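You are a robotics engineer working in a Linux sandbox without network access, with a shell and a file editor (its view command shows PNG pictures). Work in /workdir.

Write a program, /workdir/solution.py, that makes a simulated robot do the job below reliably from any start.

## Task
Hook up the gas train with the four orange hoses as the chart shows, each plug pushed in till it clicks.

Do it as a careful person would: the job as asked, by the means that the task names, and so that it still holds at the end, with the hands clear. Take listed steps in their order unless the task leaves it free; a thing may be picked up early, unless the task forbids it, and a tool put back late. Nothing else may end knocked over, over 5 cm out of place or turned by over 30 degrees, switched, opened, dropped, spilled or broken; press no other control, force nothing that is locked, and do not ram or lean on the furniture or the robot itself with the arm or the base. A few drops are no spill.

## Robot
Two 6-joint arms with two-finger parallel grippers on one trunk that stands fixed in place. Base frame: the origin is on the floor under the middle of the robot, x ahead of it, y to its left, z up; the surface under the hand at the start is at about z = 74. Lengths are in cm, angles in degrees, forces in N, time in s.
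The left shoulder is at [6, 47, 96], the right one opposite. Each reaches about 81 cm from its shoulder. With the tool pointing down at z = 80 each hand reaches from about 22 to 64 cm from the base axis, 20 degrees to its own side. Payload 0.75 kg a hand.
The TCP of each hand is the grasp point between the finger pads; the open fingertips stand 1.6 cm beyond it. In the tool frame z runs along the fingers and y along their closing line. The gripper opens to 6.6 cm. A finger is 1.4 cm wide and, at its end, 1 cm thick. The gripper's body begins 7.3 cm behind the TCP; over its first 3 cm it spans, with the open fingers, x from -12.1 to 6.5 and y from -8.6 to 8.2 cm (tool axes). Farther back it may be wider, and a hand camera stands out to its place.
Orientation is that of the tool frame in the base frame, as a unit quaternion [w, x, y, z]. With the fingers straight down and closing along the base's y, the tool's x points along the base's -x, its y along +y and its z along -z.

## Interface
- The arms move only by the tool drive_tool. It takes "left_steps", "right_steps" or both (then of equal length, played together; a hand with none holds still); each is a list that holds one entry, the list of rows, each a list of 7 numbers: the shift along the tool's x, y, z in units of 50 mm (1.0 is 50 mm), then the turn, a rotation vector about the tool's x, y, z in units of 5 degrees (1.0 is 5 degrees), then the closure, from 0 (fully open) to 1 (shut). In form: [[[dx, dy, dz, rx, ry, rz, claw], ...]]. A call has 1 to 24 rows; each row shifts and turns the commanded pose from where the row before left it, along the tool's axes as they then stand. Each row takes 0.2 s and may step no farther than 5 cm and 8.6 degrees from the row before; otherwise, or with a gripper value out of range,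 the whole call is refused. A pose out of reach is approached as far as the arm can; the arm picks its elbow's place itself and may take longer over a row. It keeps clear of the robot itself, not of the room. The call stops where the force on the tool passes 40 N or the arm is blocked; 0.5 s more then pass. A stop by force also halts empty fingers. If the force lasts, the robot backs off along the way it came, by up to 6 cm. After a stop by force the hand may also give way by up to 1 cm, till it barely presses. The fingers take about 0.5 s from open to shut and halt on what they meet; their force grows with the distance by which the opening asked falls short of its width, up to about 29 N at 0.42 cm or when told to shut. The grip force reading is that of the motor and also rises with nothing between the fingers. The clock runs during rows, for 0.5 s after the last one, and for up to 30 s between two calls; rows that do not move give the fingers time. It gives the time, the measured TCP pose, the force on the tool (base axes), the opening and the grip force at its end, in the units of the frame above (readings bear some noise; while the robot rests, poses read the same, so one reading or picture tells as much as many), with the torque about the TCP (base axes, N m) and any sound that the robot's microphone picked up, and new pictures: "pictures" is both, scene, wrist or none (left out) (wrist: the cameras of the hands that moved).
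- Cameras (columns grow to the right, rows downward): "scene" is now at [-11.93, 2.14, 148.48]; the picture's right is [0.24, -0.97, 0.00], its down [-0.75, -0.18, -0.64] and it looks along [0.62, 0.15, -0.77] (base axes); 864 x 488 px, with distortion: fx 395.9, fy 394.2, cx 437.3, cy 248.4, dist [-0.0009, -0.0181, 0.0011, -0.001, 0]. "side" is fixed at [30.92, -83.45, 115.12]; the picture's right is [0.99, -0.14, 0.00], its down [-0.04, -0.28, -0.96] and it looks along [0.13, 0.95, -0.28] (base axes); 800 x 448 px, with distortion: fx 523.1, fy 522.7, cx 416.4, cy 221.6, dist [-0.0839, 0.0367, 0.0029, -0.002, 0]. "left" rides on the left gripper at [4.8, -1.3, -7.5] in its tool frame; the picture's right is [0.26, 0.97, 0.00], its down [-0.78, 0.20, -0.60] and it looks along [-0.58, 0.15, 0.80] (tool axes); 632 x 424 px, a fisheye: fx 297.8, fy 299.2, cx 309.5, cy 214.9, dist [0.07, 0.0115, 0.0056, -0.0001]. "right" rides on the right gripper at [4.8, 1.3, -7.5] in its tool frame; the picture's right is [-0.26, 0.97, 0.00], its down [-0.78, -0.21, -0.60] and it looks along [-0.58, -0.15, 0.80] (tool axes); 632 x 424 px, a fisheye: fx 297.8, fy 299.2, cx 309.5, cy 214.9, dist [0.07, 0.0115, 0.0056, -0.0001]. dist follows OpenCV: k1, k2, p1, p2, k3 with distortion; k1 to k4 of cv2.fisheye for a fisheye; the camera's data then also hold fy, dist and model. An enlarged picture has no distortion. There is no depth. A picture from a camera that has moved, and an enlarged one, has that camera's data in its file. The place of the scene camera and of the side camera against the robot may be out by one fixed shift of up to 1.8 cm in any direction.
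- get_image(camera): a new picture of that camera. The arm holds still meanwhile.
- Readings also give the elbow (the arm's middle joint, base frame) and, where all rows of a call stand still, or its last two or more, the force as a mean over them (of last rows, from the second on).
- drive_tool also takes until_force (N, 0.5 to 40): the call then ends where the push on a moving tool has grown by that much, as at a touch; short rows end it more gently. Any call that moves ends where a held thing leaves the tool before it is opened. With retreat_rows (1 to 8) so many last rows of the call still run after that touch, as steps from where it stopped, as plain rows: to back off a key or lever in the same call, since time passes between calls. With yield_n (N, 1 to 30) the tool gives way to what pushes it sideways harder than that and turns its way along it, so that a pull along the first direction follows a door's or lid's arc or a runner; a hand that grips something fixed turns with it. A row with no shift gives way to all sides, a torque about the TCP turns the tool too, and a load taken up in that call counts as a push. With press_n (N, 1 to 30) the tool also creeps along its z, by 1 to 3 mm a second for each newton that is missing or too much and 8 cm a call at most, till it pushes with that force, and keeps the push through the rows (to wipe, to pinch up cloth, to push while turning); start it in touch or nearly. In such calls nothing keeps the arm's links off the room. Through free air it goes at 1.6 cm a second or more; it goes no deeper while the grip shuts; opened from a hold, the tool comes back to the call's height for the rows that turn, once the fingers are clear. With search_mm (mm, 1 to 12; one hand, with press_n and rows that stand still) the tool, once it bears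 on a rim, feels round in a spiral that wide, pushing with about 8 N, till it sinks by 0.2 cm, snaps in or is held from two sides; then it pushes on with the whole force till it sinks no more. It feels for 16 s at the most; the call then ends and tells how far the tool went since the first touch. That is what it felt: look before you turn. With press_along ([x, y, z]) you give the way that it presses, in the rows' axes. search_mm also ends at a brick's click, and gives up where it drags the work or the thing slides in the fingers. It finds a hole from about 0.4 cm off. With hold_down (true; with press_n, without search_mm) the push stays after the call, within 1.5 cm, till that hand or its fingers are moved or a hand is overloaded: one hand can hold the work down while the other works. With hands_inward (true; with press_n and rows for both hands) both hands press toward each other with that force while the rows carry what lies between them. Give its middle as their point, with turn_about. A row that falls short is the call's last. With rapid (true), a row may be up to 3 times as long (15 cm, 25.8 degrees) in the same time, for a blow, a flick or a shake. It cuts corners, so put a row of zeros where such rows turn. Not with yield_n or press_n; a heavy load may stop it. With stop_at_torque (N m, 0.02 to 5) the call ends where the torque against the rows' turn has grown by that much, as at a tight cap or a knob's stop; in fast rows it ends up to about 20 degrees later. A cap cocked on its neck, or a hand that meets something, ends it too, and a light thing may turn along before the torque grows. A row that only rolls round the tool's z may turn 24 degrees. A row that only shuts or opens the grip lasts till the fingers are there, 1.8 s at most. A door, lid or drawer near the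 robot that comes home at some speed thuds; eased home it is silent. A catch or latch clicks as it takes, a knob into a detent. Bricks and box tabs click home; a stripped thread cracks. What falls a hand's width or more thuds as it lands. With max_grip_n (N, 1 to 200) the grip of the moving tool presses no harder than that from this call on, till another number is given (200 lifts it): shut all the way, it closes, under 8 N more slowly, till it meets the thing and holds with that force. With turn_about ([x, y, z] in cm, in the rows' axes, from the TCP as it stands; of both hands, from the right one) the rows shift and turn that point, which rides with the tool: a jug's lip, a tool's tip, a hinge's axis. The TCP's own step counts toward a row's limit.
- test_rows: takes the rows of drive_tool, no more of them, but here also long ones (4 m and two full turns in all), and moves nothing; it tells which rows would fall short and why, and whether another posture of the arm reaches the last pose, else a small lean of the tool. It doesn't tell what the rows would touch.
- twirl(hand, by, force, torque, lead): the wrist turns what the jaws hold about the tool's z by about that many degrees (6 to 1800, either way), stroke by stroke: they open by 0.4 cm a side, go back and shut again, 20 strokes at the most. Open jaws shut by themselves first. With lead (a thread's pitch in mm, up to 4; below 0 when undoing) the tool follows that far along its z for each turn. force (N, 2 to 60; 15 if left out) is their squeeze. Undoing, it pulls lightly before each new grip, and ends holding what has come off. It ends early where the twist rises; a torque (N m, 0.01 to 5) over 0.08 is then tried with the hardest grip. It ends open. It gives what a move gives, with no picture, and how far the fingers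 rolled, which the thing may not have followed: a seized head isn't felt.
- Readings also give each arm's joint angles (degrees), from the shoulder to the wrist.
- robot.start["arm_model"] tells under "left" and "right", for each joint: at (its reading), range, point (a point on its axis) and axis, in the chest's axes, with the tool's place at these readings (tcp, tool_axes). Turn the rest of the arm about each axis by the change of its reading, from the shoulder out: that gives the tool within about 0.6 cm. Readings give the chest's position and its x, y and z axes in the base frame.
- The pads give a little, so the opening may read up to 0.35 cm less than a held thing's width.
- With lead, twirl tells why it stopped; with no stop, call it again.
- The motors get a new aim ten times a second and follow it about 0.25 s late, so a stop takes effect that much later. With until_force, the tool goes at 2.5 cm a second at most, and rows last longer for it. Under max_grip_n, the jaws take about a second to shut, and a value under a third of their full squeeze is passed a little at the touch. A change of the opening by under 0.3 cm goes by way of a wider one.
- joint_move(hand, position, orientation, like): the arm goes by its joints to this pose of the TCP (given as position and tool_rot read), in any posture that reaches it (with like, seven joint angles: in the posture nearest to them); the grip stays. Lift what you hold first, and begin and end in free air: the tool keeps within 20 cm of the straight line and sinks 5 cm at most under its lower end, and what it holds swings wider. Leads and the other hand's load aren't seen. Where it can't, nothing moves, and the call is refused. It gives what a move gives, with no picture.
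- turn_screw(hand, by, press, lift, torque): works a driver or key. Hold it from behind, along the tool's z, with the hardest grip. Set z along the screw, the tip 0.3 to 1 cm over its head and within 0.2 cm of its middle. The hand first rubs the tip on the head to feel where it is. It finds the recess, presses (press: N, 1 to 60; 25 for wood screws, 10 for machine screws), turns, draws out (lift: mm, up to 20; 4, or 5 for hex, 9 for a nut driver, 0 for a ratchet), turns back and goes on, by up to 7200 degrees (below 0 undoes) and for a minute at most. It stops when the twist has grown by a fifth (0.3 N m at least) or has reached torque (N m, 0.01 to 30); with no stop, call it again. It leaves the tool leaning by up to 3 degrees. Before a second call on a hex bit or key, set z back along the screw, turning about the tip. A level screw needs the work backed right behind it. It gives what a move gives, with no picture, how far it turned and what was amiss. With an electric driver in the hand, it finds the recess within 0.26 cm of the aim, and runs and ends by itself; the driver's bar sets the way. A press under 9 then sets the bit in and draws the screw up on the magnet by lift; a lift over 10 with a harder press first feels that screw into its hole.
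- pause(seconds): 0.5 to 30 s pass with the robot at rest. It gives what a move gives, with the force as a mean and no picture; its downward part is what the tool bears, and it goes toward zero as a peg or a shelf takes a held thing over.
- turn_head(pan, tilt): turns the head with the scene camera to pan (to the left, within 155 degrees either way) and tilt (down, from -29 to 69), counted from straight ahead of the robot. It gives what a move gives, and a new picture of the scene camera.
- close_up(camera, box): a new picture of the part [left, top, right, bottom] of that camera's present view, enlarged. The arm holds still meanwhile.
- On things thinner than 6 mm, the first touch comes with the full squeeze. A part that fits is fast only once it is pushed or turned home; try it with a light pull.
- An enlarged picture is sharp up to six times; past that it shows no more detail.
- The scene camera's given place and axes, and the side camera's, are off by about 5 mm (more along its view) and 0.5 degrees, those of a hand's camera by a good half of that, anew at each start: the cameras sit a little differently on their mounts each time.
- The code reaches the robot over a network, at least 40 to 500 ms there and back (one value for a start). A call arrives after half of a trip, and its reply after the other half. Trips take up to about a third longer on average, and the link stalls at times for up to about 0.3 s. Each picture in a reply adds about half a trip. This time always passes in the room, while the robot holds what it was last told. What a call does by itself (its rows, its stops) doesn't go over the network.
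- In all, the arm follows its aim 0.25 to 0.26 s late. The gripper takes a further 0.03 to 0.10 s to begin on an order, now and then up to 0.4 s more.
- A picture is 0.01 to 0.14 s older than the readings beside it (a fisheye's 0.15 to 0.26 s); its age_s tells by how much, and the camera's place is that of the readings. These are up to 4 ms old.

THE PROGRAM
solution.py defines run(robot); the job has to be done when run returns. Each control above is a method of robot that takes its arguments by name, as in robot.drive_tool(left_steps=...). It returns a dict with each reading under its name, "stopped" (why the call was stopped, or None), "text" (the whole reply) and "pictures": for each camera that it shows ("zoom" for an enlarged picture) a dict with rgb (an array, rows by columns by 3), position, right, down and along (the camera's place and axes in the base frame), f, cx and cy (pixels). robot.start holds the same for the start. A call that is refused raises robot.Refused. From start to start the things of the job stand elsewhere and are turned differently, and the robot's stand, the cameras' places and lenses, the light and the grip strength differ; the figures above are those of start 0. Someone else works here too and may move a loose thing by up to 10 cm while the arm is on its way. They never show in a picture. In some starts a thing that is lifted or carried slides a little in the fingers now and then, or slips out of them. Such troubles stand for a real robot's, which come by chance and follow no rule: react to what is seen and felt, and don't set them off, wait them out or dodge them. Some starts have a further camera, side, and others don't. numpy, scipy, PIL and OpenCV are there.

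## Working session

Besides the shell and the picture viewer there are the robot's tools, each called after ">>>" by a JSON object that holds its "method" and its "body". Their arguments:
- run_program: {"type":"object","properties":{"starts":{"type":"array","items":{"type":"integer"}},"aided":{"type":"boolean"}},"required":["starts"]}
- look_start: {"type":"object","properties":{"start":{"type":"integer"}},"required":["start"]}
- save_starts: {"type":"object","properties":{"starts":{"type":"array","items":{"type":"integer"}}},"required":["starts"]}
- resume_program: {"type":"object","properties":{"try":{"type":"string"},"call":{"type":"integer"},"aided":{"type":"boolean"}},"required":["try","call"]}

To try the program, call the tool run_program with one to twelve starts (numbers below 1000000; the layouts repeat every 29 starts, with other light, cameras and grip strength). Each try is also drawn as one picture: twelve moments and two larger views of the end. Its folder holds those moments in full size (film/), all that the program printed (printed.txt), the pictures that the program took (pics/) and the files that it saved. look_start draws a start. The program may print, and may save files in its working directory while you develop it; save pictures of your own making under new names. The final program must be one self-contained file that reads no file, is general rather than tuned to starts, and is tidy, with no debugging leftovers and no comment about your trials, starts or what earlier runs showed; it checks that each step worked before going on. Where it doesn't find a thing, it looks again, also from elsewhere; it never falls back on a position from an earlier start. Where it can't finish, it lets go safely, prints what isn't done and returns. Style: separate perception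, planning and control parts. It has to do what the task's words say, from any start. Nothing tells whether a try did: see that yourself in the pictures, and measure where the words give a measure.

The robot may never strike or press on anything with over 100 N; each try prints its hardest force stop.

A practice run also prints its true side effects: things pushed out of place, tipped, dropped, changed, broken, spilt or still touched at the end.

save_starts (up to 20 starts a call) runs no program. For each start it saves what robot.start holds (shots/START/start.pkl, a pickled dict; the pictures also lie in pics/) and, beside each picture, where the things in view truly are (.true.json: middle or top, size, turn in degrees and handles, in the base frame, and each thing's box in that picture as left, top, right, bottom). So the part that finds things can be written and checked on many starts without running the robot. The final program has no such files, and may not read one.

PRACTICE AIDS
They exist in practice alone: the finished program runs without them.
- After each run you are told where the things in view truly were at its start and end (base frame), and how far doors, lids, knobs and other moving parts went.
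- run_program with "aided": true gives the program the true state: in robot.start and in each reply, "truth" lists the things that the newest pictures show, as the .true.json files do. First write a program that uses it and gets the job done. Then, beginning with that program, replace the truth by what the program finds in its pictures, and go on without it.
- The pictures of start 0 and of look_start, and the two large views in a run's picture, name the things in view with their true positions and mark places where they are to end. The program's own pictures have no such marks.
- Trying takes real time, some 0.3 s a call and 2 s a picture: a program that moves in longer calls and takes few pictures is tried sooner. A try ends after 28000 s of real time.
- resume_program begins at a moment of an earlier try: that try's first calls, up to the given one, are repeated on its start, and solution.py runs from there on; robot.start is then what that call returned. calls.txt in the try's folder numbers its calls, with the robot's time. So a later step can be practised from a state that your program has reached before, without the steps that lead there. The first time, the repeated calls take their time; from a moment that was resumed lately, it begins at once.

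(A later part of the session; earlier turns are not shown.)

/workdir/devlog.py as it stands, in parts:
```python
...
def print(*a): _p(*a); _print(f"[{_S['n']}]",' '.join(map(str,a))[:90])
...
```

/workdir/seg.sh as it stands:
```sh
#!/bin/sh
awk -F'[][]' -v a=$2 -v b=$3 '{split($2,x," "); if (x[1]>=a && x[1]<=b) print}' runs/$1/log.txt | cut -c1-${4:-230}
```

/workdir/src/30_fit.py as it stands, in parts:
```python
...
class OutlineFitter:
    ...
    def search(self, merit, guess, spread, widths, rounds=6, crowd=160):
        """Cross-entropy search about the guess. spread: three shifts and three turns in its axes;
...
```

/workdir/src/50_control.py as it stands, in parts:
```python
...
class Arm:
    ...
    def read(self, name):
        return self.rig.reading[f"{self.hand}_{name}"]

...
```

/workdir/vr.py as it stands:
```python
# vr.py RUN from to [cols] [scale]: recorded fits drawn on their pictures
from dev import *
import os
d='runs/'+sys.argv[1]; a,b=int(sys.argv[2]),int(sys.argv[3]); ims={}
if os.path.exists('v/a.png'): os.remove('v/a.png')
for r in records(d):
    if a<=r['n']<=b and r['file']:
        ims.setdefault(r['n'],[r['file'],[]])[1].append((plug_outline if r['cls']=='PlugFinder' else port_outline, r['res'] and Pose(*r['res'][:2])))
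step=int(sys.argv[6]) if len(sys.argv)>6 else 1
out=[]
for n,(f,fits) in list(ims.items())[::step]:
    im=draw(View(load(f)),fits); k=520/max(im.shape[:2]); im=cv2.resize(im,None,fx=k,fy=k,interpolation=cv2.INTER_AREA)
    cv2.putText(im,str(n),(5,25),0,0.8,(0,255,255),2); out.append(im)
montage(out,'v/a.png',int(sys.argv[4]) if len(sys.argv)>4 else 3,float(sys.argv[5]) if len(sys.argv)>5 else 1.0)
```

View /workdir/v/a.png

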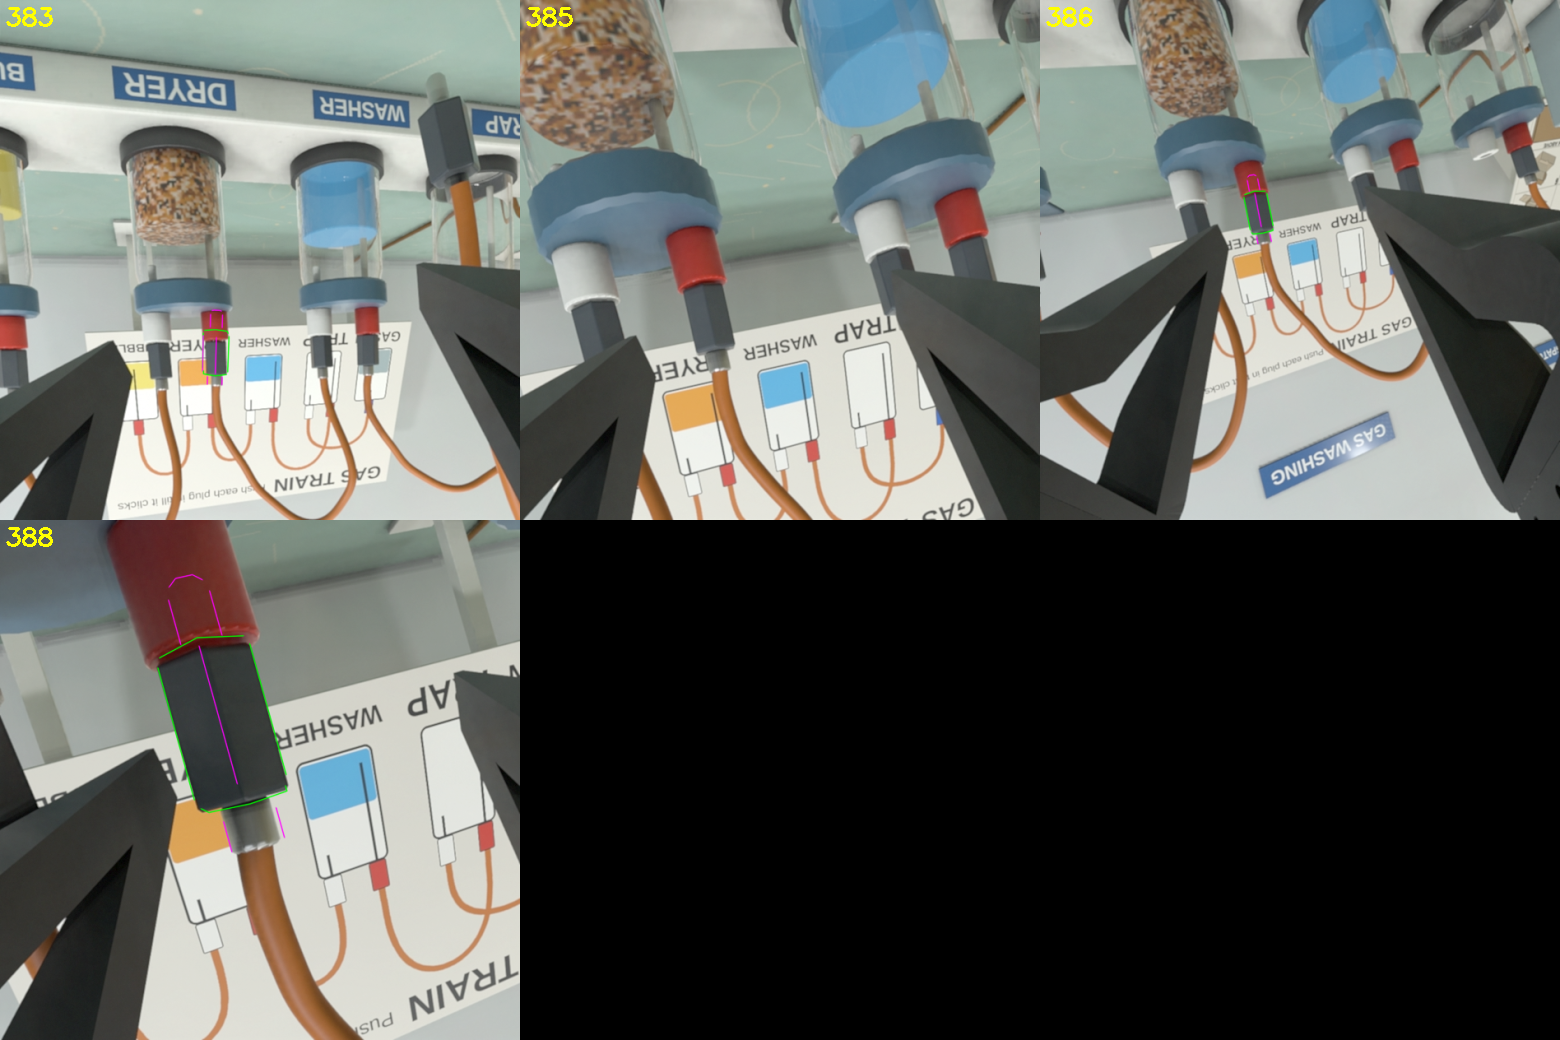

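```bash
cd /workdir && cat > t_first.py <<'EOF'
import re,glob,numpy as np
first=[];later=[]
for f in sorted(glob.glob('runs/03[1-9]*/log.txt')):
    L=open(f).read().split('\n'); mode=None
    for i,l in enumerate(L):
        if '==' in l:
            mode='spot' if 'spot_hanging' in l else 'take' if ('take_plug' in l and mode=='spot') else None
            ctx=None
        m=re.search(r'PlugFinder find \[(.*?)\] \[(.*?)\] s([\d.]+) d\[(.*?)\]',l)
        if m and mode:
            p,a,s,d=np.array(m[1].split(),float),np.array(m[2].split(),float),float(m[3]),np.array(m[4].split(),float)
            nxt=[x for x in L[i+1:i+40] if 'Setback' in x or '== plug_in' in x]
            (first if mode=='spot' else later).append((s,f[5:-8],l[:5],p,d,a,nxt[0][12:50] if nxt else ''))
for name,X in (('first',first),('later',later)):
    s=np.array([x[0] for x in X]); print(name,len(s),np.percentile(s,[0,2,5,10,25,50,90]))
    for x in sorted(X,key=lambda x:x[0])[:14]: print('  ',x)
    D=np.array([np.linalg.norm(x[4]) for x in X]); print(' dist',np.percentile(D,[50,75,90,95,99,100]))
    for x in sorted(X,key=lambda x:-np.linalg.norm(x[4]))[:10]: print('  ',x)
EOF
python3 t_first.py | sed 's/array//g' | cut -c1-200
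```

```text
first 241 [0.35 0.37 0.42 0.45 0.49 0.55 0.67]
   (0.35, '034_start24', '[292 ', ([32.4 , -0.18, 91.4 ]), ([-5.73,  3.32,  2.4 ]), ([-0.37, -0.49, -0.79]), ' == plug_in [7, -5]')
   (0.36, '032_start15', '[384 ', ([37.47,  3.02, 86.42]), ([-1.94, -0.48, -2.58]), ([-0.17,  0.44, -0.88]), ' == plug_in [1, 0]')
   (0.36, '036_start132', '[383 ', ([39.37, -3.89, 92.68]), ([ 7.7 , -0.39,  3.68]), ([-0.22,  0.06, -0.97]), ' Setback: stopped in row 10 (right han')
   (0.37, '032_start13', '[ 22 ', ([34.92,  5.86, 87.57]), ([-4.17,  2.36, -1.43]), ([ 0.41,  0.44, -0.8 ]), ' == plug_in [4, -15]')
   (0.37, '036_start119', '[428 ', ([39.11, -0.39, 88.13]), ([ 2.13, -3.89, -0.87]), ([ 0.15, -0.4 , -0.9 ]), ' == plug_in [0, 5]')
   (0.37, '036_start121', '[140 ', ([31.89,  2.82, 87.37]), ([-0.29, -0.68, -1.63]), ([ 0.32,  0.41, -0.85]), ' == plug_in [1, -15]')
   (0.38, '035_start25', '[339 ', ([36.76,  5.63, 82.15]), ([ 2.98,  2.13, -6.85]), ([ 0.43, -0.3 , -0.85]), ' == plug_in [0, 5]')
   (0.4, '036_start121', '[ 25 ', ([34.92, -3.37, 89.32]), ([0.75, 0.13, 0.32]), ([ 0.39, -0.21, -0.9 ]), ' == plug_in [2, 20]')
   (0.42, '031_start2', '[112 ', ([32.61,  2.8 , 86.39]), ([-0.24, -0.7 , -2.61]), ([ 0.54, -0.22, -0.81]), ' == plug_in [1, -15]')
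   (0.42, '034_start21', '[360 ', ([ 38.72, -12.8 ,  81.48]), ([-0.04, -1.91,  0.8 ]), ([-0.28,  0.33, -0.9 ]), ' == plug_in [6, 10]')
   (0.42, '034_start22', '[ 23 ', ([42.07,  6.67, 88.06]), ([ 3.49,  3.17, -0.94]), ([ 0.08,  0.3 , -0.95]), ' == plug_in [4, -15]')
   (0.42, '035_start25', '[ 88 ', ([31.8 ,  2.78, 78.16]), ([-0.21,  2.95, -2.52]), ([-0.4 ,  0.03, -0.91]), ' == plug_in [4, 0]')
   (0.42, '035_start25', '[247 ', ([33.41,  5.81, 84.96]), ([-0.37,  2.31, -4.04]), ([ 0.21, -0.01, -0.98]), ' == plug_in [1, -5]')
   (0.42, '036_start131', '[334 ', ([46.69,  3.1 , 91.05]), ([ 7.59, -0.4 ,  2.05]), ([-0.23, -0.01, -0.97]), ' Setback: the hand met something')
 dist [2.5014196  3.58725522 4.58211741 5.04916825 7.47824699 8.54309663]
   (0.36, '036_start132', '[383 ', ([39.37, -3.89, 92.68]), ([ 7.7 , -0.39,  3.68]), ([-0.22,  0.06, -0.97]), ' Setback: stopped in row 10 (right han')
   (0.42, '036_start131', '[334 ', ([46.69,  3.1 , 91.05]), ([ 7.59, -0.4 ,  2.05]), ([-0.23, -0.01, -0.97]), ' Setback: the hand met something')
   (0.38, '035_start25', '[339 ', ([36.76,  5.63, 82.15]), ([ 2.98,  2.13, -6.85]), ([ 0.43, -0.3 , -0.85]), ' == plug_in [0, 5]')
   (0.35, '034_start24', '[292 ', ([32.4 , -0.18, 91.4 ]), ([-5.73,  3.32,  2.4 ]), ([-0.37, -0.49, -0.79]), ' == plug_in [7, -5]')
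   (0.5, '036_start119', '[228 ', ([35.6 ,  2.3 , 86.19]), ([-1.38,  5.8 , -2.81]), ([ 0.14, -0.15, -0.98]), ' == plug_in [5, 10]')
   (0.5, '036_start126', '[145 ', ([38.08, -2.92, 84.84]), ([ 4.3 ,  0.58, -4.16]), ([ 0.05, -0.27, -0.96]), ' Setback: the plug went out of sight')
   (0.6, '035_start26', '[210 ', ([41.81, -9.01, 88.12]), ([ 2.12, -5.51, -0.88]), ([ 0.04, -0.3 , -0.95]), ' == plug_in [5, 10]')
   (0.5, '036_start119', '[142 ', ([35.75,  1.81, 86.6 ]), ([-1.23,  5.31, -2.4 ]), ([ 0.26, -0.16, -0.95]), ' == plug_in [3, 20]')
   (0.47, '035_start26', '[ 23 ', ([41.81, -8.64, 88.6 ]), ([ 2.93, -5.14, -0.4 ]), ([ 0.08, -0.31, -0.95]), ' == plug_in [3, 20]')
   (0.63, '036_start132', '[299 ', ([37.35, -2.1 , 81.72]), ([0.65, 5.64, 1.04]), ([-0.17,  0.27, -0.95]), ' == plug_in [6, 10]')
later 614 [0.33 0.41 0.44 0.47 0.51 0.56 0.64]
   (0.33, '035_start28', '[257 ', ([ 42.51, -10.15,  79.24]), ([ 0.28,  0.76, -0.  ]), ([-0.45,  0.05, -0.89]), ' == plug_in [6, 5]')
   (0.34, '034_start22', '[373 ', ([40.07,  4.75, 88.22]), ([-0.6 , -0.6 ,  0.62]), ([ 0.  ,  0.22, -0.97]), ' == plug_in [0, 5]')
   (0.34, '036_start126', '[ 81 ', ([30.9 ,  2.04, 80.26]), ([-0.54,  0.17,  0.09]), ([-0.3 ,  0.15, -0.94]), ' == plug_in [4, 0]')
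   (0.35, '032_start13', '[218 ', ([36.63,  3.14, 87.52]), ([-0.11, -0.06,  0.46]), ([ 0.42, -0.37, -0.83]), ' == plug_in [1, -5]')
   (0.35, '036_start126', '[595 ', ([32.23,  2.89, 88.34]), ([ 1.48, -0.86, -0.06]), ([ 0.52,  0.06, -0.85]), ' Setback: the fingers did not close on')
   (0.36, '036_start125', '[310 ', ([31.33,  4.13, 88.37]), ([-2.52,  0.88,  0.05]), ([ 0.2 ,  0.46, -0.86]), ' == plug_in [0, 5]')
   (0.38, '032_start15', '[388 ', ([37.84,  3.18, 85.93]), ([ 0.79, -0.37, -0.01]), ([ 0.27,  0.25, -0.93]), ' == plug_in [1, 0]')
   (0.39, '036_start125', '[213 ', ([32.38,  3.36, 86.43]), ([0.3 , 0.12, 0.29]), ([ 0.35,  0.05, -0.93]), ' == plug_in [1, -5]')
   (0.39, '036_start131', '[436 ', ([42.9 , 13.44, 80.16]), ([ 0.5 ,  0.29, -0.42]), ([ 0.02, -0.14, -0.99]), ' == plug_in [2, 10]')
   (0.4, '033_start17', '[167 ', ([33.8 ,  1.82, 87.72]), ([-0.19,  0.5 , -0.44]), ([ 0.21,  0.4 , -0.89]), ' == plug_in [1, -5]')
   (0.4, '036_start121', '[144 ', ([34.37,  3.31, 87.38]), ([ 1.01, -0.77,  0.28]), ([ 0.5 , -0.01, -0.87]), ' == plug_in [1, -15]')
   (0.4, '036_start135', '[191 ', ([ 33.31, -11.38,  80.82]), ([ 0.44,  0.01, -0.18]), ([-0.08, -0.14, -0.99]), ' == plug_in [5, 0]')
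   (0.41, '031_start11', '[310 ', ([35.65,  3.31, 87.05]), ([-1.09, -1.19,  1.24]), ([ 0.13, -0.  , -0.99]), ' == plug_in [0, 5]')
   (0.41, '031_start11', '[312 ', ([34.03,  3.19, 87.22]), ([-1.62, -0.12,  0.17]), ([ 0.54,  0.34, -0.77]), ' == plug_in [0, 5]')
 dist [0.37032631 0.64249236 1.04971744 1.47462688 3.52877885 6.13688846]
   (0.52, '036_start132', '[386 ', ([45.48, -4.28, 92.25]), ([ 6.11, -0.38, -0.43]), ([ 0.02,  0.05, -1.  ]), ' Setback: stopped in row 10 (right han')
   (0.49, '034_start24', '[295 ', ([38.33, -0.11, 91.07]), ([ 5.94,  0.07, -0.34]), ([ 0.52,  0.09, -0.85]), ' == plug_in [7, -5]')
   (0.53, '035_start25', '[342 ', ([32.5 ,  4.6 , 84.78]), ([-4.26, -1.03,  2.63]), ([ 0.27,  0.13, -0.95]), ' == plug_in [0, 5]')
   (0.48, '036_start131', '[336 ', ([50.99,  4.07, 91.49]), ([4.31, 0.97, 0.45]), ([-0.07, -0.  , -1.  ]), ' Setback: the hand met something')
   (0.64, '034_start23', '[ 26 ', ([40.34, -3.46, 87.84]), ([-3.69, -0.92,  1.18]), ([ 0.14, -0.25, -0.96]), ' == plug_in [5, 20]')
   (0.41, '036_start126', '[147 ', ([34.36, -2.79, 85.92]), ([-3.71,  0.13,  1.09]), ([ 0.75,  0.04, -0.66]), ' Setback: the plug went out of sight')
   (0.46, '032_start13', '[216 ', ([36.74,  3.2 , 87.06]), ([ 3.22, -1.45, -0.09]), ([ 0.04, -0.05, -1.  ]), ' == plug_in [1, -5]')
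   (0.55, '033_start19', '[ 86 ', ([32.8 ,  3.43, 88.04]), ([-3.37,  0.73,  0.62]), ([ 0.14,  0.24, -0.96]), ' == plug_in [1, -10]')
   (0.48, '032_start13', '[ 24 ', ([38.19,  5.52, 86.83]), ([ 3.27, -0.34, -0.74]), ([ 0.59, -0.09, -0.8 ]), ' == plug_in [4, -15]')
   (0.6, '035_start27', '[300 ', ([39.72,  4.3 , 88.67]), ([ 2.71, -1.55,  0.06]), ([ 0.07,  0.19, -0.98]), ' == plug_in [0, 5]')
```

```bash
cd /workdir && ./seg.sh 036_start126 140 151 170; ./seg.sh 036_start126 545 561 170;  ./seg.sh 036_start126 590 605 170; ./seg.sh 036_start131 330 340 170
```

```text
[140   277s]     l [33.13 25.08 79.31] F[ 0  0 -4] w0.56 q[ 39  20 119   0  42 -58] 
[140   277s] == hand_over []
[141   283s]     l [ 24.47   7.66 105.29] F[ 1  0 -2] w0.56 q[ 70  -2  97 -12  60  24] 
[142   284s]     l [ 24.29   7.46 105.67] F[-1 -1 -3] w0.56 q[ 70  -2  97 -12  60  25] 
[142   284s] == spot_hanging_plug [10]
[143   289s]     r [21.5  -4.98 93.9 ] F[ 1 -5  1] w6.59 q[ 94  24 106 -72  75 116] 
[144   290s]     r [22.55 -2.95 92.88] F[ 0 -5  2] w6.59 q[ 92  28 102 -74  73 116] 
[145   290s] PlugFinder find [38.08 -2.92 84.84] [ 0.05 -0.27 -0.96] s0.50 d[ 4.3   0.58 -4.16] 
[145   290s] == take_plug [10]
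[146   296s]     r [33.31 -3.06 87.51] F[-2 -6  2] w5.01 q[ 78  35  98 -80  61 113] 
[147   296s] PlugFinder find [34.36 -2.79 85.92] [ 0.75  0.04 -0.66] s0.41 d[-3.71  0.13  1.09] 
[148   301s]     r [33.66 -2.84 86.55] F[-2 -5  2] w5.01 q[ 77  36 103 -92  59 133] 
[149   301s] PlugFinder find [34.38 -2.87 85.85] [ 0.83 -0.03 -0.56] s0.42 d[ 0.02 -0.08 -0.07] 
[150   301s] PlugFinder find [34.69 -2.87 85.96] [ 0.81 -0.04 -0.58] s0.52 d[ 0.33 -0.07  0.03] 
[150   301s] Setback: the plug went out of sight
[150   301s] == recover [1]
[151   308s]     r [33.73 -2.79 86.56] F[-1 -2  2] w5.01 q[ 77  36 103 -92  59 133] 
[545  1038s]     r [32.7   1.29 78.81] F[ 4  9 -3] w0.51 q[ 63  49  66  -7  62 -34] 
[545  1038s] == hand_over []
[546  1044s]     r [ 26.78  -8.81 106.24] F[4 5 2] w0.51 q[62 -3 98 -1 57  2] 
[546  1044s] == spot_hanging_plug [5]
[547  1049s]     l [21.43  1.96 92.68] F[1 4 2] w6.58 q[ 93  37  85 -63  88 112] 
[548  1050s]     l [22.84  0.57 91.79] F[0 7 1] w6.58 q[ 91  40  81 -64  87 111] 
[549  1050s] PlugFinder find [31.22  2.57 86.9 ] [ 0.2   0.47 -0.86] s0.47 d[-2.55 -0.93 -2.1 ] 
[549  1050s] == take_plug [5]
[550  1054s]     l [26.36  1.31 88.92] F[-1  4  3] w5.02 q[ 88  45  82 -69  86 108] 
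[551  1054s] PlugFinder find [31.75  2.45 86.74] [ 0.16  0.3  -0.94] s0.60 d[ 0.53 -0.12 -0.16] 
[552  1059s]     l [31.01  2.13 87.37] F[ 0 -1  2] w5.02 q[ 82  46  83 -73  81 110] 
[553  1059s] PlugFinder find [30.93  2.68 86.68] [ 0.22  0.31 -0.93] s0.46 d[-0.82  0.23 -0.06] 
[554  1063s]     l [30.22  2.63 86.33] F[ 0 -5 -3] w5.02 q[ 83  45  86 -73  79 115] 
[555  1063s] PlugFinder find [31.16  2.75 86.7 ] [ 0.46  0.34 -0.82] s0.52 d[0.24 0.07 0.02] 
[556  1068s]     l [30.4   2.59 87.44] F[-1 -3 -1] w5.02 q[ 84  45  87 -77  81 118] 
[557  1068s] PlugFinder find [30.7   2.78 86.44] [-0.02  0.28 -0.96] s0.44 d[-0.46  0.03 -0.26] 
[558  1073s]     l [29.86  2.61 86.91] F[ 0 -4 -2] w5.02 q[ 83  43  88 -71  77 119] 
[559  1073s] PlugFinder find [30.52  2.61 86.74] [ 0.29  0.32 -0.9 ] s0.43 d[-0.18 -0.17  0.3 ] 
[560  1078s]     l [29.87  2.64 86.74] F[ 0 -5 -2] w0.0 q[ 83  42  88 -71  76 119] 
[560  1078s] Setback: the fingers did not close on the plug
[560  1078s] == recover [1]
[561  1079s]     l [29.9   2.73 86.83] F[ 0  0 -1] w2.71 q[ 83  42  88 -71  77 119] 
[590  1134s]     r [ 26.73  -9.28 105.52] F[ 0  0 -4] w0.54 q[ 62  -4 100  -1  57   2] 
[590  1134s] == spot_hanging_plug [5]
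[591  1139s]     l [21.53  2.02 92.82] F[1 6 2] w6.6 q[ 93  37  85 -63  88 112] 
[592  1141s]     l [22.82  0.54 91.76] F[-1  6  1] w6.6 q[ 91  40  81 -64  87 111] 
[593  1141s] PlugFinder find [30.75  3.75 88.39] [ 0.07  0.46 -0.88] s0.50 d[-3.02  0.25 -0.61] 
[593  1141s] == take_plug [5]
[594  1144s]     l [26.02  2.26 90.78] F[-1 -1  0] w5.01 q[ 88  40  84 -66  86 106] 
[595  1144s] PlugFinder find [32.23  2.89 88.34] [ 0.52  0.06 -0.85] s0.35 d[ 1.48 -0.86 -0.06] 
[596  1150s]     l [31.45  2.76 88.89] F[ 0 -1  2] w5.01 q[ 83  43  90 -81  81 126] 
[597  1150s] PlugFinder find [32.29  3.26 88.16] [ 0.14  0.37 -0.92] s0.65 d[ 0.06  0.37 -0.17] 
[598  1154s]     l [31.44  3.38 88.3 ] F[-1  5  2] w5.01 q[ 82  44  89 -80  82 118] 
[599  1154s] PlugFinder find [31.81  3.5  88.27] [ 0.16  0.38 -0.91] s0.60 d[-0.48  0.23  0.11] 
[600  1158s]     l [31.08  3.43 88.09] F[-2  3  0] w5.01 q[ 83  44  88 -78  82 114] 
[601  1158s] PlugFinder find [31.32  3.71 88.35] [ 0.23  0.38 -0.9 ] s0.64 d[-0.49  0.21  0.08] 
[602  1162s]     l [30.63  3.26 88.83] F[ 0 -4 -2] w5.01 q[ 83  43  88 -77  83 113] 
[603  1162s] PlugFinder find [31.54  3.6  88.41] [ 0.22  0.37 -0.9 ] s0.59 d[ 0.22 -0.11  0.06] 
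[604  1166s]     l [30.65  3.28 88.84] F[ 0 -4 -3] w0.0 q[ 83  43  88 -77  83 113] 
[604  1166s] Setback: the fingers did not close on the plug
[604  1166s] == recover [1]
[605  1168s]     l [30.66  3.3  88.85] F[ 0 -4 -2] w2.67 q[ 83  43  88 -77  83 113] 
[330   637s]     r [ 33.53  -7.5  107.03] F[6 5 2] w0.52 q[ 54   6  84   4  63 -12] 
[331   638s]     r [ 32.16  -8.95 109.07] F[4 6 2] w0.52 q[54  1 88  3 62 -6] 
[331   638s] == spot_hanging_plug [5]
[332   644s]     l [27.06  1.85 93.86] F[0 7 0] w6.63 q[ 86  35  85 -66  83 111] 
[333   645s]     l [28.57  0.49 92.83] F[0 7 1] w6.63 q[ 85  39  81 -67  81 110] 
[334   645s] PlugFinder find [46.69  3.1  91.05] [-0.23 -0.01 -0.97] s0.42 d[ 7.59 -0.4   2.05] 
[334   645s] == take_plug [5]
[335   651s]     l [41.97  2.24 94.29] F[-4  7  1] w4.96 q[ 67  37  74 -60  66  94] 
[336   651s] PlugFinder find [50.99  4.07 91.49] [-0.07 -0.   -1.  ] s0.48 d[4.31 0.97 0.45] 
[337   656s]     l [49.86  3.71 92.24] F[-13  12   4] w4.92 q[ 59  42  71 -68  57  99] 
[338   656s] PlugFinder find [52.09  4.25 91.13] [ 0. -0. -1.] s0.49 d[ 1.09  0.18 -0.37] 
[339   661s]     l [50.35  3.45 92.3 ] F[-26  21  11] w4.73 q[ 59  43  70 -68  56  99] 
[339   661s] Setback: the hand met something
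[339   661s] == recover [1]
[340   662s]     l [50.39  3.42 92.33] F[-25  19  10] w4.78 q[ 59  43  70 -68  56  99] 
```

```bash
cd /workdir && python3 vr.py 036_start126 549 603 4 0.75
```

```text
(no output)
```

View /workdir/v/a.png

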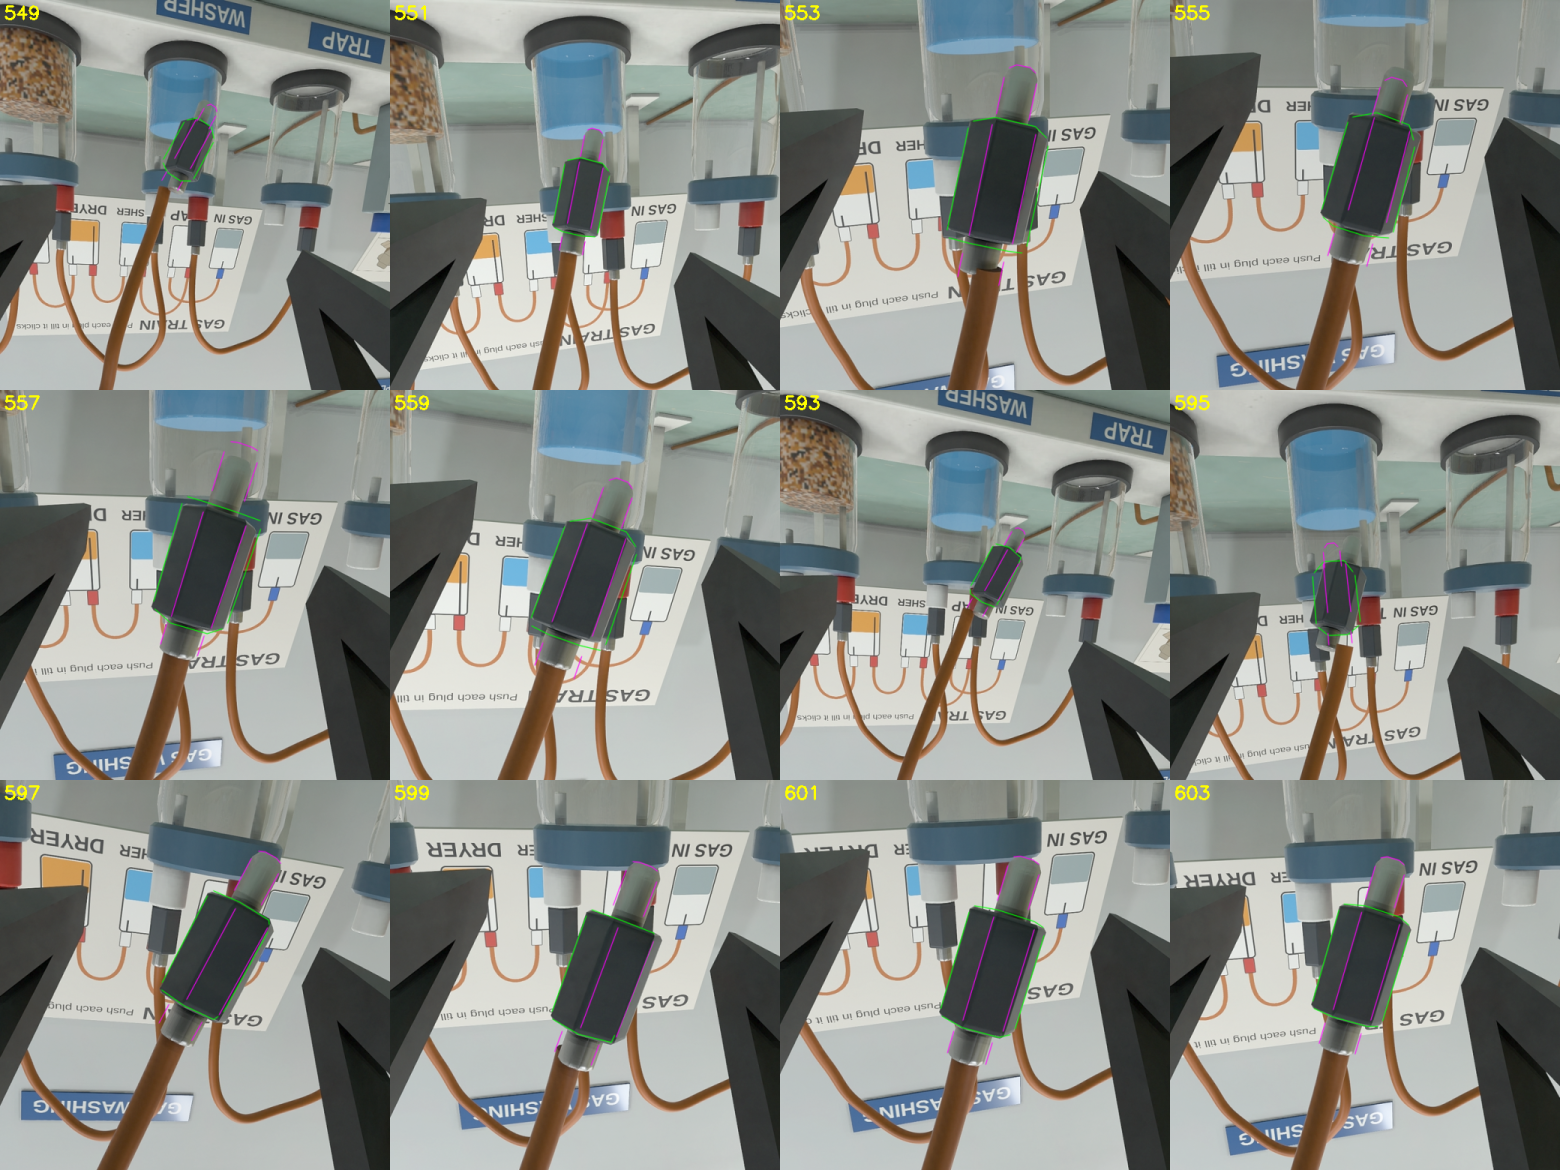

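```bash
cd /workdir && python3 vr.py 036_start126 145 150 4 0.75 && cp v/a.png v/b1.png && python3 vr.py 036_start131 334 338 4 0.75 && python3 -c "
import cv2,numpy as np
cv2.imwrite('v/a.png',np.vstack([cv2.imread('v/b1.png'),cv2.imread('v/a.png')]))"; grep -h Setback runs/03[1-9]*/log.txt | sed 's/.*Setback: //; s/\(into\|with\|in\) the .*//' | sort | uniq -c | sort -rn; grep -h Setback runs/03[4-9]*/log.txt | sed 's/.*Setback: //; s/\(into\|with\|in\) the .*//' | sort | uniq -c | sort -rn
```

```text
     28 no hose lies within reach
     18 the plug 
     16 a hose had to be moved first
     11 a pose was out of reach
      7 the fingers did not close on one hose
      5 the hand met something
      4 the hose is no longer where it lay
      4 stopped in row 4 (left hand): the force on the tool passed its limit at 40 N (the readings are from after the stop); the commanded pose is now the measured one
      4 forced
      4 a hose had to be taken off again
      2 the plug did not go 
      2 the fingers did not close on the plug
      2 stopped in row 1 (right hand): the force on the tool passed its limit at 40 N (the readings are from after the stop); the commanded pose is now the measured one
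      1 the plug went out of sight
      1 the plug could not be lined up 
      1 the hanging plug was not found
      1 stopped in row 7 (left hand): the force on the tool passed its limit at 40 N (the readings are from after the stop); the commanded pose is now the measured one
      1 stopped in row 4 (left hand): the force on the tool passed its limit at 47 N (the readings are from after the stop); the commanded pose is now the measured one
      1 stopped in row 3 (right hand): the held thing left the tool; the commanded pose is now the measured one
      1 stopped in row 10 (right hand): the held thing left the tool; the commanded pose is now the measured one
      5 the fingers did not close on one hose
      4 the hose is no longer where it lay
      2 the plug did not go 
      2 the fingers did not close on the plug
      1 the plug went out of sight
      1 the plug could not be lined up 
      1 the hand met something
      1 stopped in row 10 (right hand): the held thing left the tool; the commanded pose is now the measured one
      1 stopped in row 1 (right hand): the force on the tool passed its limit at 40 N (the readings are from after the stop); the commanded pose is now the measured one
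      1 a hose had to be moved first
```

View /workdir/v/a.png

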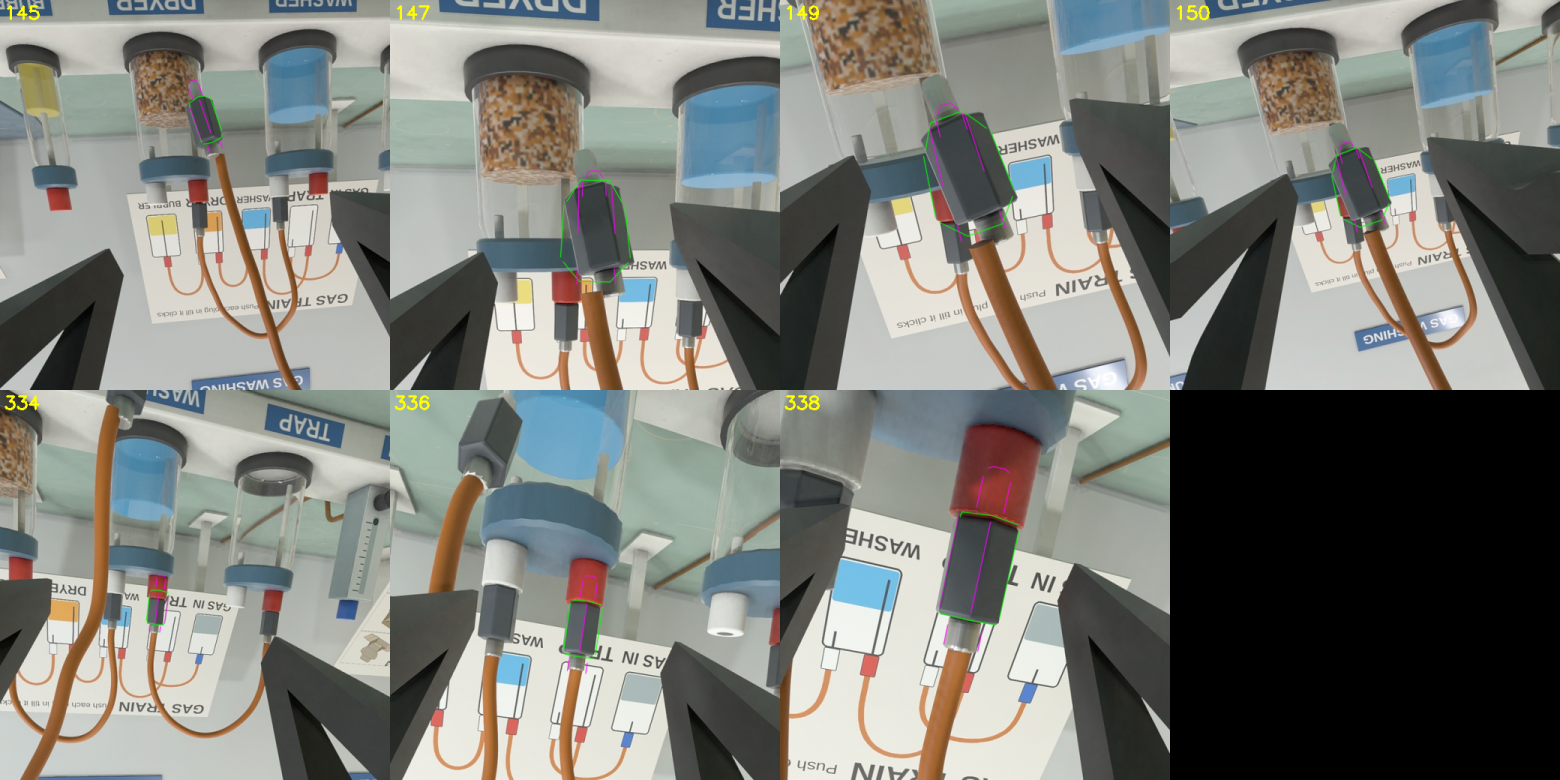

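```bash
cd /workdir && ./seg.sh 036_start119 26 112 150 | grep -v "Finder" | awk 'NR<=75'
```

```text
[ 26    54s]     l [38.57  0.61 87.7 ] F[-2  5  2] w4.99 q[ 72  40  94 -94  56 115] 
[ 28    59s]     l [38.07  1.17 87.83] F[-2  6  2] w4.99 q[ 72  39  96 -96  58 117] 
[ 30    64s]     l [38.1   1.03 87.78] F[-2  4  2] w1.58 q[ 72  39  96 -96  57 117] 
[ 31    68s]     l [38.6  3.5 95.4] F[ 3 -5 -2] w1.58 q[ 68  22 100 -78  45 106] | r [29.25 -7.62 93.46] F[1 1 3] w0.56 q[ 63   7 112 -14  32  25] 
[ 32    69s]     r [29.17 -7.65 93.19] F[-1 -1  1] w3.54 q[ 63   7 112 -14  32  25] 
[ 33    73s]     r [ 28.04 -42.82 103.93] F[3 2 1] w3.54 q[ 10 -26 119   1  86  10] 
[ 33    73s] == plug_in [4, -15]
[ 34    76s]     l [48.23  1.8  96.13] F[-5  7  0] w1.58 q[ 58  32  83 -71  39  91] 
[ 35    77s]     l [48.75  1.46 95.12] F[-4  7  2] w1.58 q[ 58  33  82 -73  38  93] 
[ 36    77s] sight nose(ahead,left,up) [-1.72  1.41  1.9 ] tilt [-1.  1.] held [0.31 0.   0.07] [-1.  0.]
[ 37    82s]     l [49.76  0.01 95.01] F[-6  7  0] w1.58 q[ 58  36  77 -74  38  94] 
[ 38    82s] sight nose(ahead,left,up) [-0.34  0.2   1.82] tilt [ 0. -0.] held [ 0.29 -0.    0.08] [-1.  0.]
[ 39    86s]     l [50.06 -0.39 94.06] F[-5  7  1] w1.58 q[ 58  38  76 -73  38  94] 
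[ 40    88s]     l [49.94 -0.57 94.11] F[-3  6  1] w1.58 q[ 58  38  76 -74  38  94] 
[ 41    88s] sight nose(ahead,left,up) [-0.08 -0.32  0.95] tilt [ 0. -0.] held [ 0.29 -0.    0.1 ] [-1. -0.]
[ 42    92s]     l [50.29 -0.31 93.68] F[-5  7  1] w1.58 q[ 57  39  76 -74  38  94] 
[ 43    92s] sight nose(ahead,left,up) [0.17 0.04 0.55] tilt [0. 0.] held [0.29 0.01 0.09] [-1. -0.]
[ 43    92s] line_up ((0.22, 0.0), np.float64(0.5484983078216427))
[ 43    92s] == push_home [np.float64(0.5484983078216427)]
[ 44    94s]     l [50.32 -0.27 92.95] F[-2  4  3] w1.58 q[ 57  39  76 -74  38  94] 
[ 45    96s]     l [50.37 -0.3  92.94] F[-4  5  5] w1.58 q[ 57  40  75 -73  38  94] 
[ 46    97s]     l [50.41 -0.32 92.93] F[-4  6 10] w1.58 q[ 57  40  75 -73  38  94] 
[ 47    99s]     l [50.41 -0.32 92.98] F[-1 -1 -2] w1.58 q[ 57  40  75 -72  38  93] 
[ 48   101s]     l [50.26 -0.36 94.09] F[-4  6  0] w1.58 q[ 57  38  75 -72  38  93] 
[ 49   101s] sight nose(ahead,left,up) [-0.02 -0.04  0.95] tilt [-2. -0.] held [0.24 0.01 0.1 ] [-3.  0.]
[ 50   104s]     l [50.79 -0.39 93.84] F[-2  3  2] w1.58 q[ 57  39  74 -72  38  93] 
[ 51   104s] sight nose(ahead,left,up) [0.53 0.03 0.71] tilt [-1. -0.] held [0.26 0.01 0.09] [-2.  0.]
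[ 51   104s] line_up ((0.44, 0.0), np.float64(0.709780785299188))
[ 51   104s] == push_home [np.float64(0.709780785299188)]
[ 52   107s]     l [50.9  -0.32 92.96] F[-4  4  3] w1.58 q[ 57  40  74 -73  38  93] 
[ 53   108s]     l [50.91 -0.34 92.94] F[-2  3  6] w1.58 q[ 57  40  74 -73  38  93] 
[ 54   109s]     l [50.94 -0.34 92.94] F[-5  5  9] w1.58 q[ 57  40  74 -72  38  93] 
[ 55   111s]     l [50.94 -0.31 92.99] F[ 0 -1 -3] w1.58 q[ 57  40  74 -72  38  92] 
[ 56   113s]     l [50.8  -0.43 94.19] F[-4  4  1] w1.58 q[ 57  39  74 -72  38  92] 
[ 57   113s] sight nose(ahead,left,up) [ 0.56 -0.    1.06] tilt [-1.  0.] held [0.27 0.01 0.08] [-2. -0.]
[ 58   116s]     l [50.3  -0.16 93.76] F[-4  4  1] w1.58 q[ 57  38  75 -72  38  92] 
[ 59   116s] sight nose(ahead,left,up) [-0.01  0.17  0.63] tilt [-1.  1.] held [0.27 0.01 0.08] [-1. -0.]
[ 60   119s]     l [50.21 -0.56 93.53] F[-4  4  1] w1.58 q[ 57  39  75 -72  38  92] 
[ 61   119s] sight nose(ahead,left,up) [ 0.02 -0.23  0.41] tilt [-1.  1.] held [0.26 0.01 0.09] [-1. -0.]
[ 62   123s]     l [50.21 -0.28 93.53] F[-4  5  1] w1.58 q[ 57  39  75 -71  38  91] 
[ 63   123s] sight nose(ahead,left,up) [-0.06  0.05  0.41] tilt [-1.  1.] held [0.26 0.01 0.08] [-1. -0.]
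[ 63   123s] line_up ((0.0, 0.0), np.float64(0.41484026483398995))
[ 63   123s] == push_home [np.float64(0.41484026483398995)]
[ 64   125s]     l [50.28 -0.25 92.98] F[-2  4  2] w1.58 q[ 57  39  75 -72  38  92] 
[ 65   126s]     l [50.3  -0.25 92.97] F[-4  6  6] w1.58 q[ 57  39  75 -72  38  92] 
[ 66   127s]     l [50.31 -0.25 92.96] F[0 1 9] w1.58 q[ 57  40  75 -72  38  92] 
[ 67   129s]     l [50.37 -0.26 93.06] F[ 1 -1 -2] w1.58 q[ 57  40  74 -70  38  90] 
[ 68   131s]     l [50.28 -0.19 94.24] F[-2  2  1] w1.58 q[ 57  38  75 -71  38  90] 
[ 69   131s] sight nose(ahead,left,up) [0.01 0.15 1.11] tilt [-0.  1.] held [0.26 0.02 0.07] [-1. -0.]
[ 70   135s]     l [50.36 -0.26 93.51] F[-5  7  1] w1.58 q[ 57  39  75 -71  38  91] 
[ 71   135s] sight nose(ahead,left,up) [0.07 0.12 0.38] tilt [-1.  1.] held [0.26 0.01 0.07] [-1. -0.]
[ 72   138s]     l [50.62 -0.18 93.57] F[-3  3  1] w1.58 q[ 57  39  74 -70  38  90] 
[ 73   138s] sight nose(ahead,left,up) [0.25 0.23 0.42] tilt [-1.  1.] held [0.23 0.01 0.07] [-1. -0.]
[ 73   138s] line_up ((0.22, 0.15), np.float64(0.4225911012105877))
[ 73   138s] == push_home [np.float64(0.4225911012105877)]
[ 74   140s]     l [50.7  -0.13 92.99] F[-4  7  3] w1.58 q[ 57  40  74 -71  38  90] 
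[ 75   142s]     l [50.74 -0.16 92.98] F[-4  3  5] w1.58 q[ 57  40  74 -71  39  90] 
[ 76   143s]     l [50.75 -0.21 92.94] F[0 0 8] w1.58 q[ 57  40  74 -71  38  91] 
[ 77   144s]     l [50.7  -0.37 92.72] F[ 6 -6 -4] w1.58 q[ 57  40  74 -70  38  90] 
[ 78   147s]     l [50.51 -0.2  94.07] F[-4  7  0] w1.58 q[ 57  39  74 -70  38  90] 
[ 79   147s] sight nose(ahead,left,up) [0.18 0.19 0.95] tilt [-1.  1.] held [0.24 0.01 0.1 ] [-1. -0.]
[ 80   150s]     l [50.45 -0.53 93.4 ] F[-5  8  0] w1.58 q[ 57  40  74 -70  38  89] 
[ 81   150s] sight nose(ahead,left,up) [ 0.09 -0.15  0.28] tilt [-2.  1.] held [0.21 0.02 0.09] [-2.  0.]
[ 82   153s]     l [50.54 -0.72 93.9 ] F[-4  5  1] w1.58 q[ 57  40  73 -70  38  89] 
[ 83   153s] sight nose(ahead,left,up) [ 0.29 -0.33  0.78] tilt [-1.  1.] held [0.23 0.02 0.08] [-2.  0.]
[ 84   156s]     l [50.54 -0.5  93.43] F[-4  7  0] w1.58 q[ 57  40  73 -70  39  89] 
[ 85   156s] sight nose(ahead,left,up) [ 0.19 -0.08  0.28] tilt [-2.  1.] held [0.23 0.01 0.08] [-1.  0.]
[ 85   156s] line_up ((0.22, -0.15), np.float64(0.2846501290045921))
[ 85   156s] == push_home [np.float64(0.2846501290045921)]
[ 86   158s]     l [50.55 -0.57 93.03] F[-3  4  0] w1.58 q[ 57  40  73 -70  38  90] 
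[ 87   160s]     l [50.58 -0.59 92.99] F[-3  5  4] w1.58 q[ 57  40  73 -70  38  89] 
[ 88   161s]     l [50.6  -0.59 92.98] F[-4  6  7] w1.58 q[ 57  40  73 -69  38  89] 
[ 89   162s]     l [50.68 -0.5  93.01] F[-2  1 -2] w1.58 q[ 57  40  73 -69  38  88] 
[ 90   165s]     l [50.66 -0.53 94.12] F[-4  4  1] w1.58 q[ 57  39  73 -69  39  88] 
[ 91   165s] sight nose(ahead,left,up) [ 0.35 -0.1   0.98] tilt [-1.  1.] held [0.24 0.01 0.08] [-1.  0.]
```

```bash
cd /workdir && python3 vr.py 036_start119 34 105 4 0.75 2
```

```text
(no output)
```

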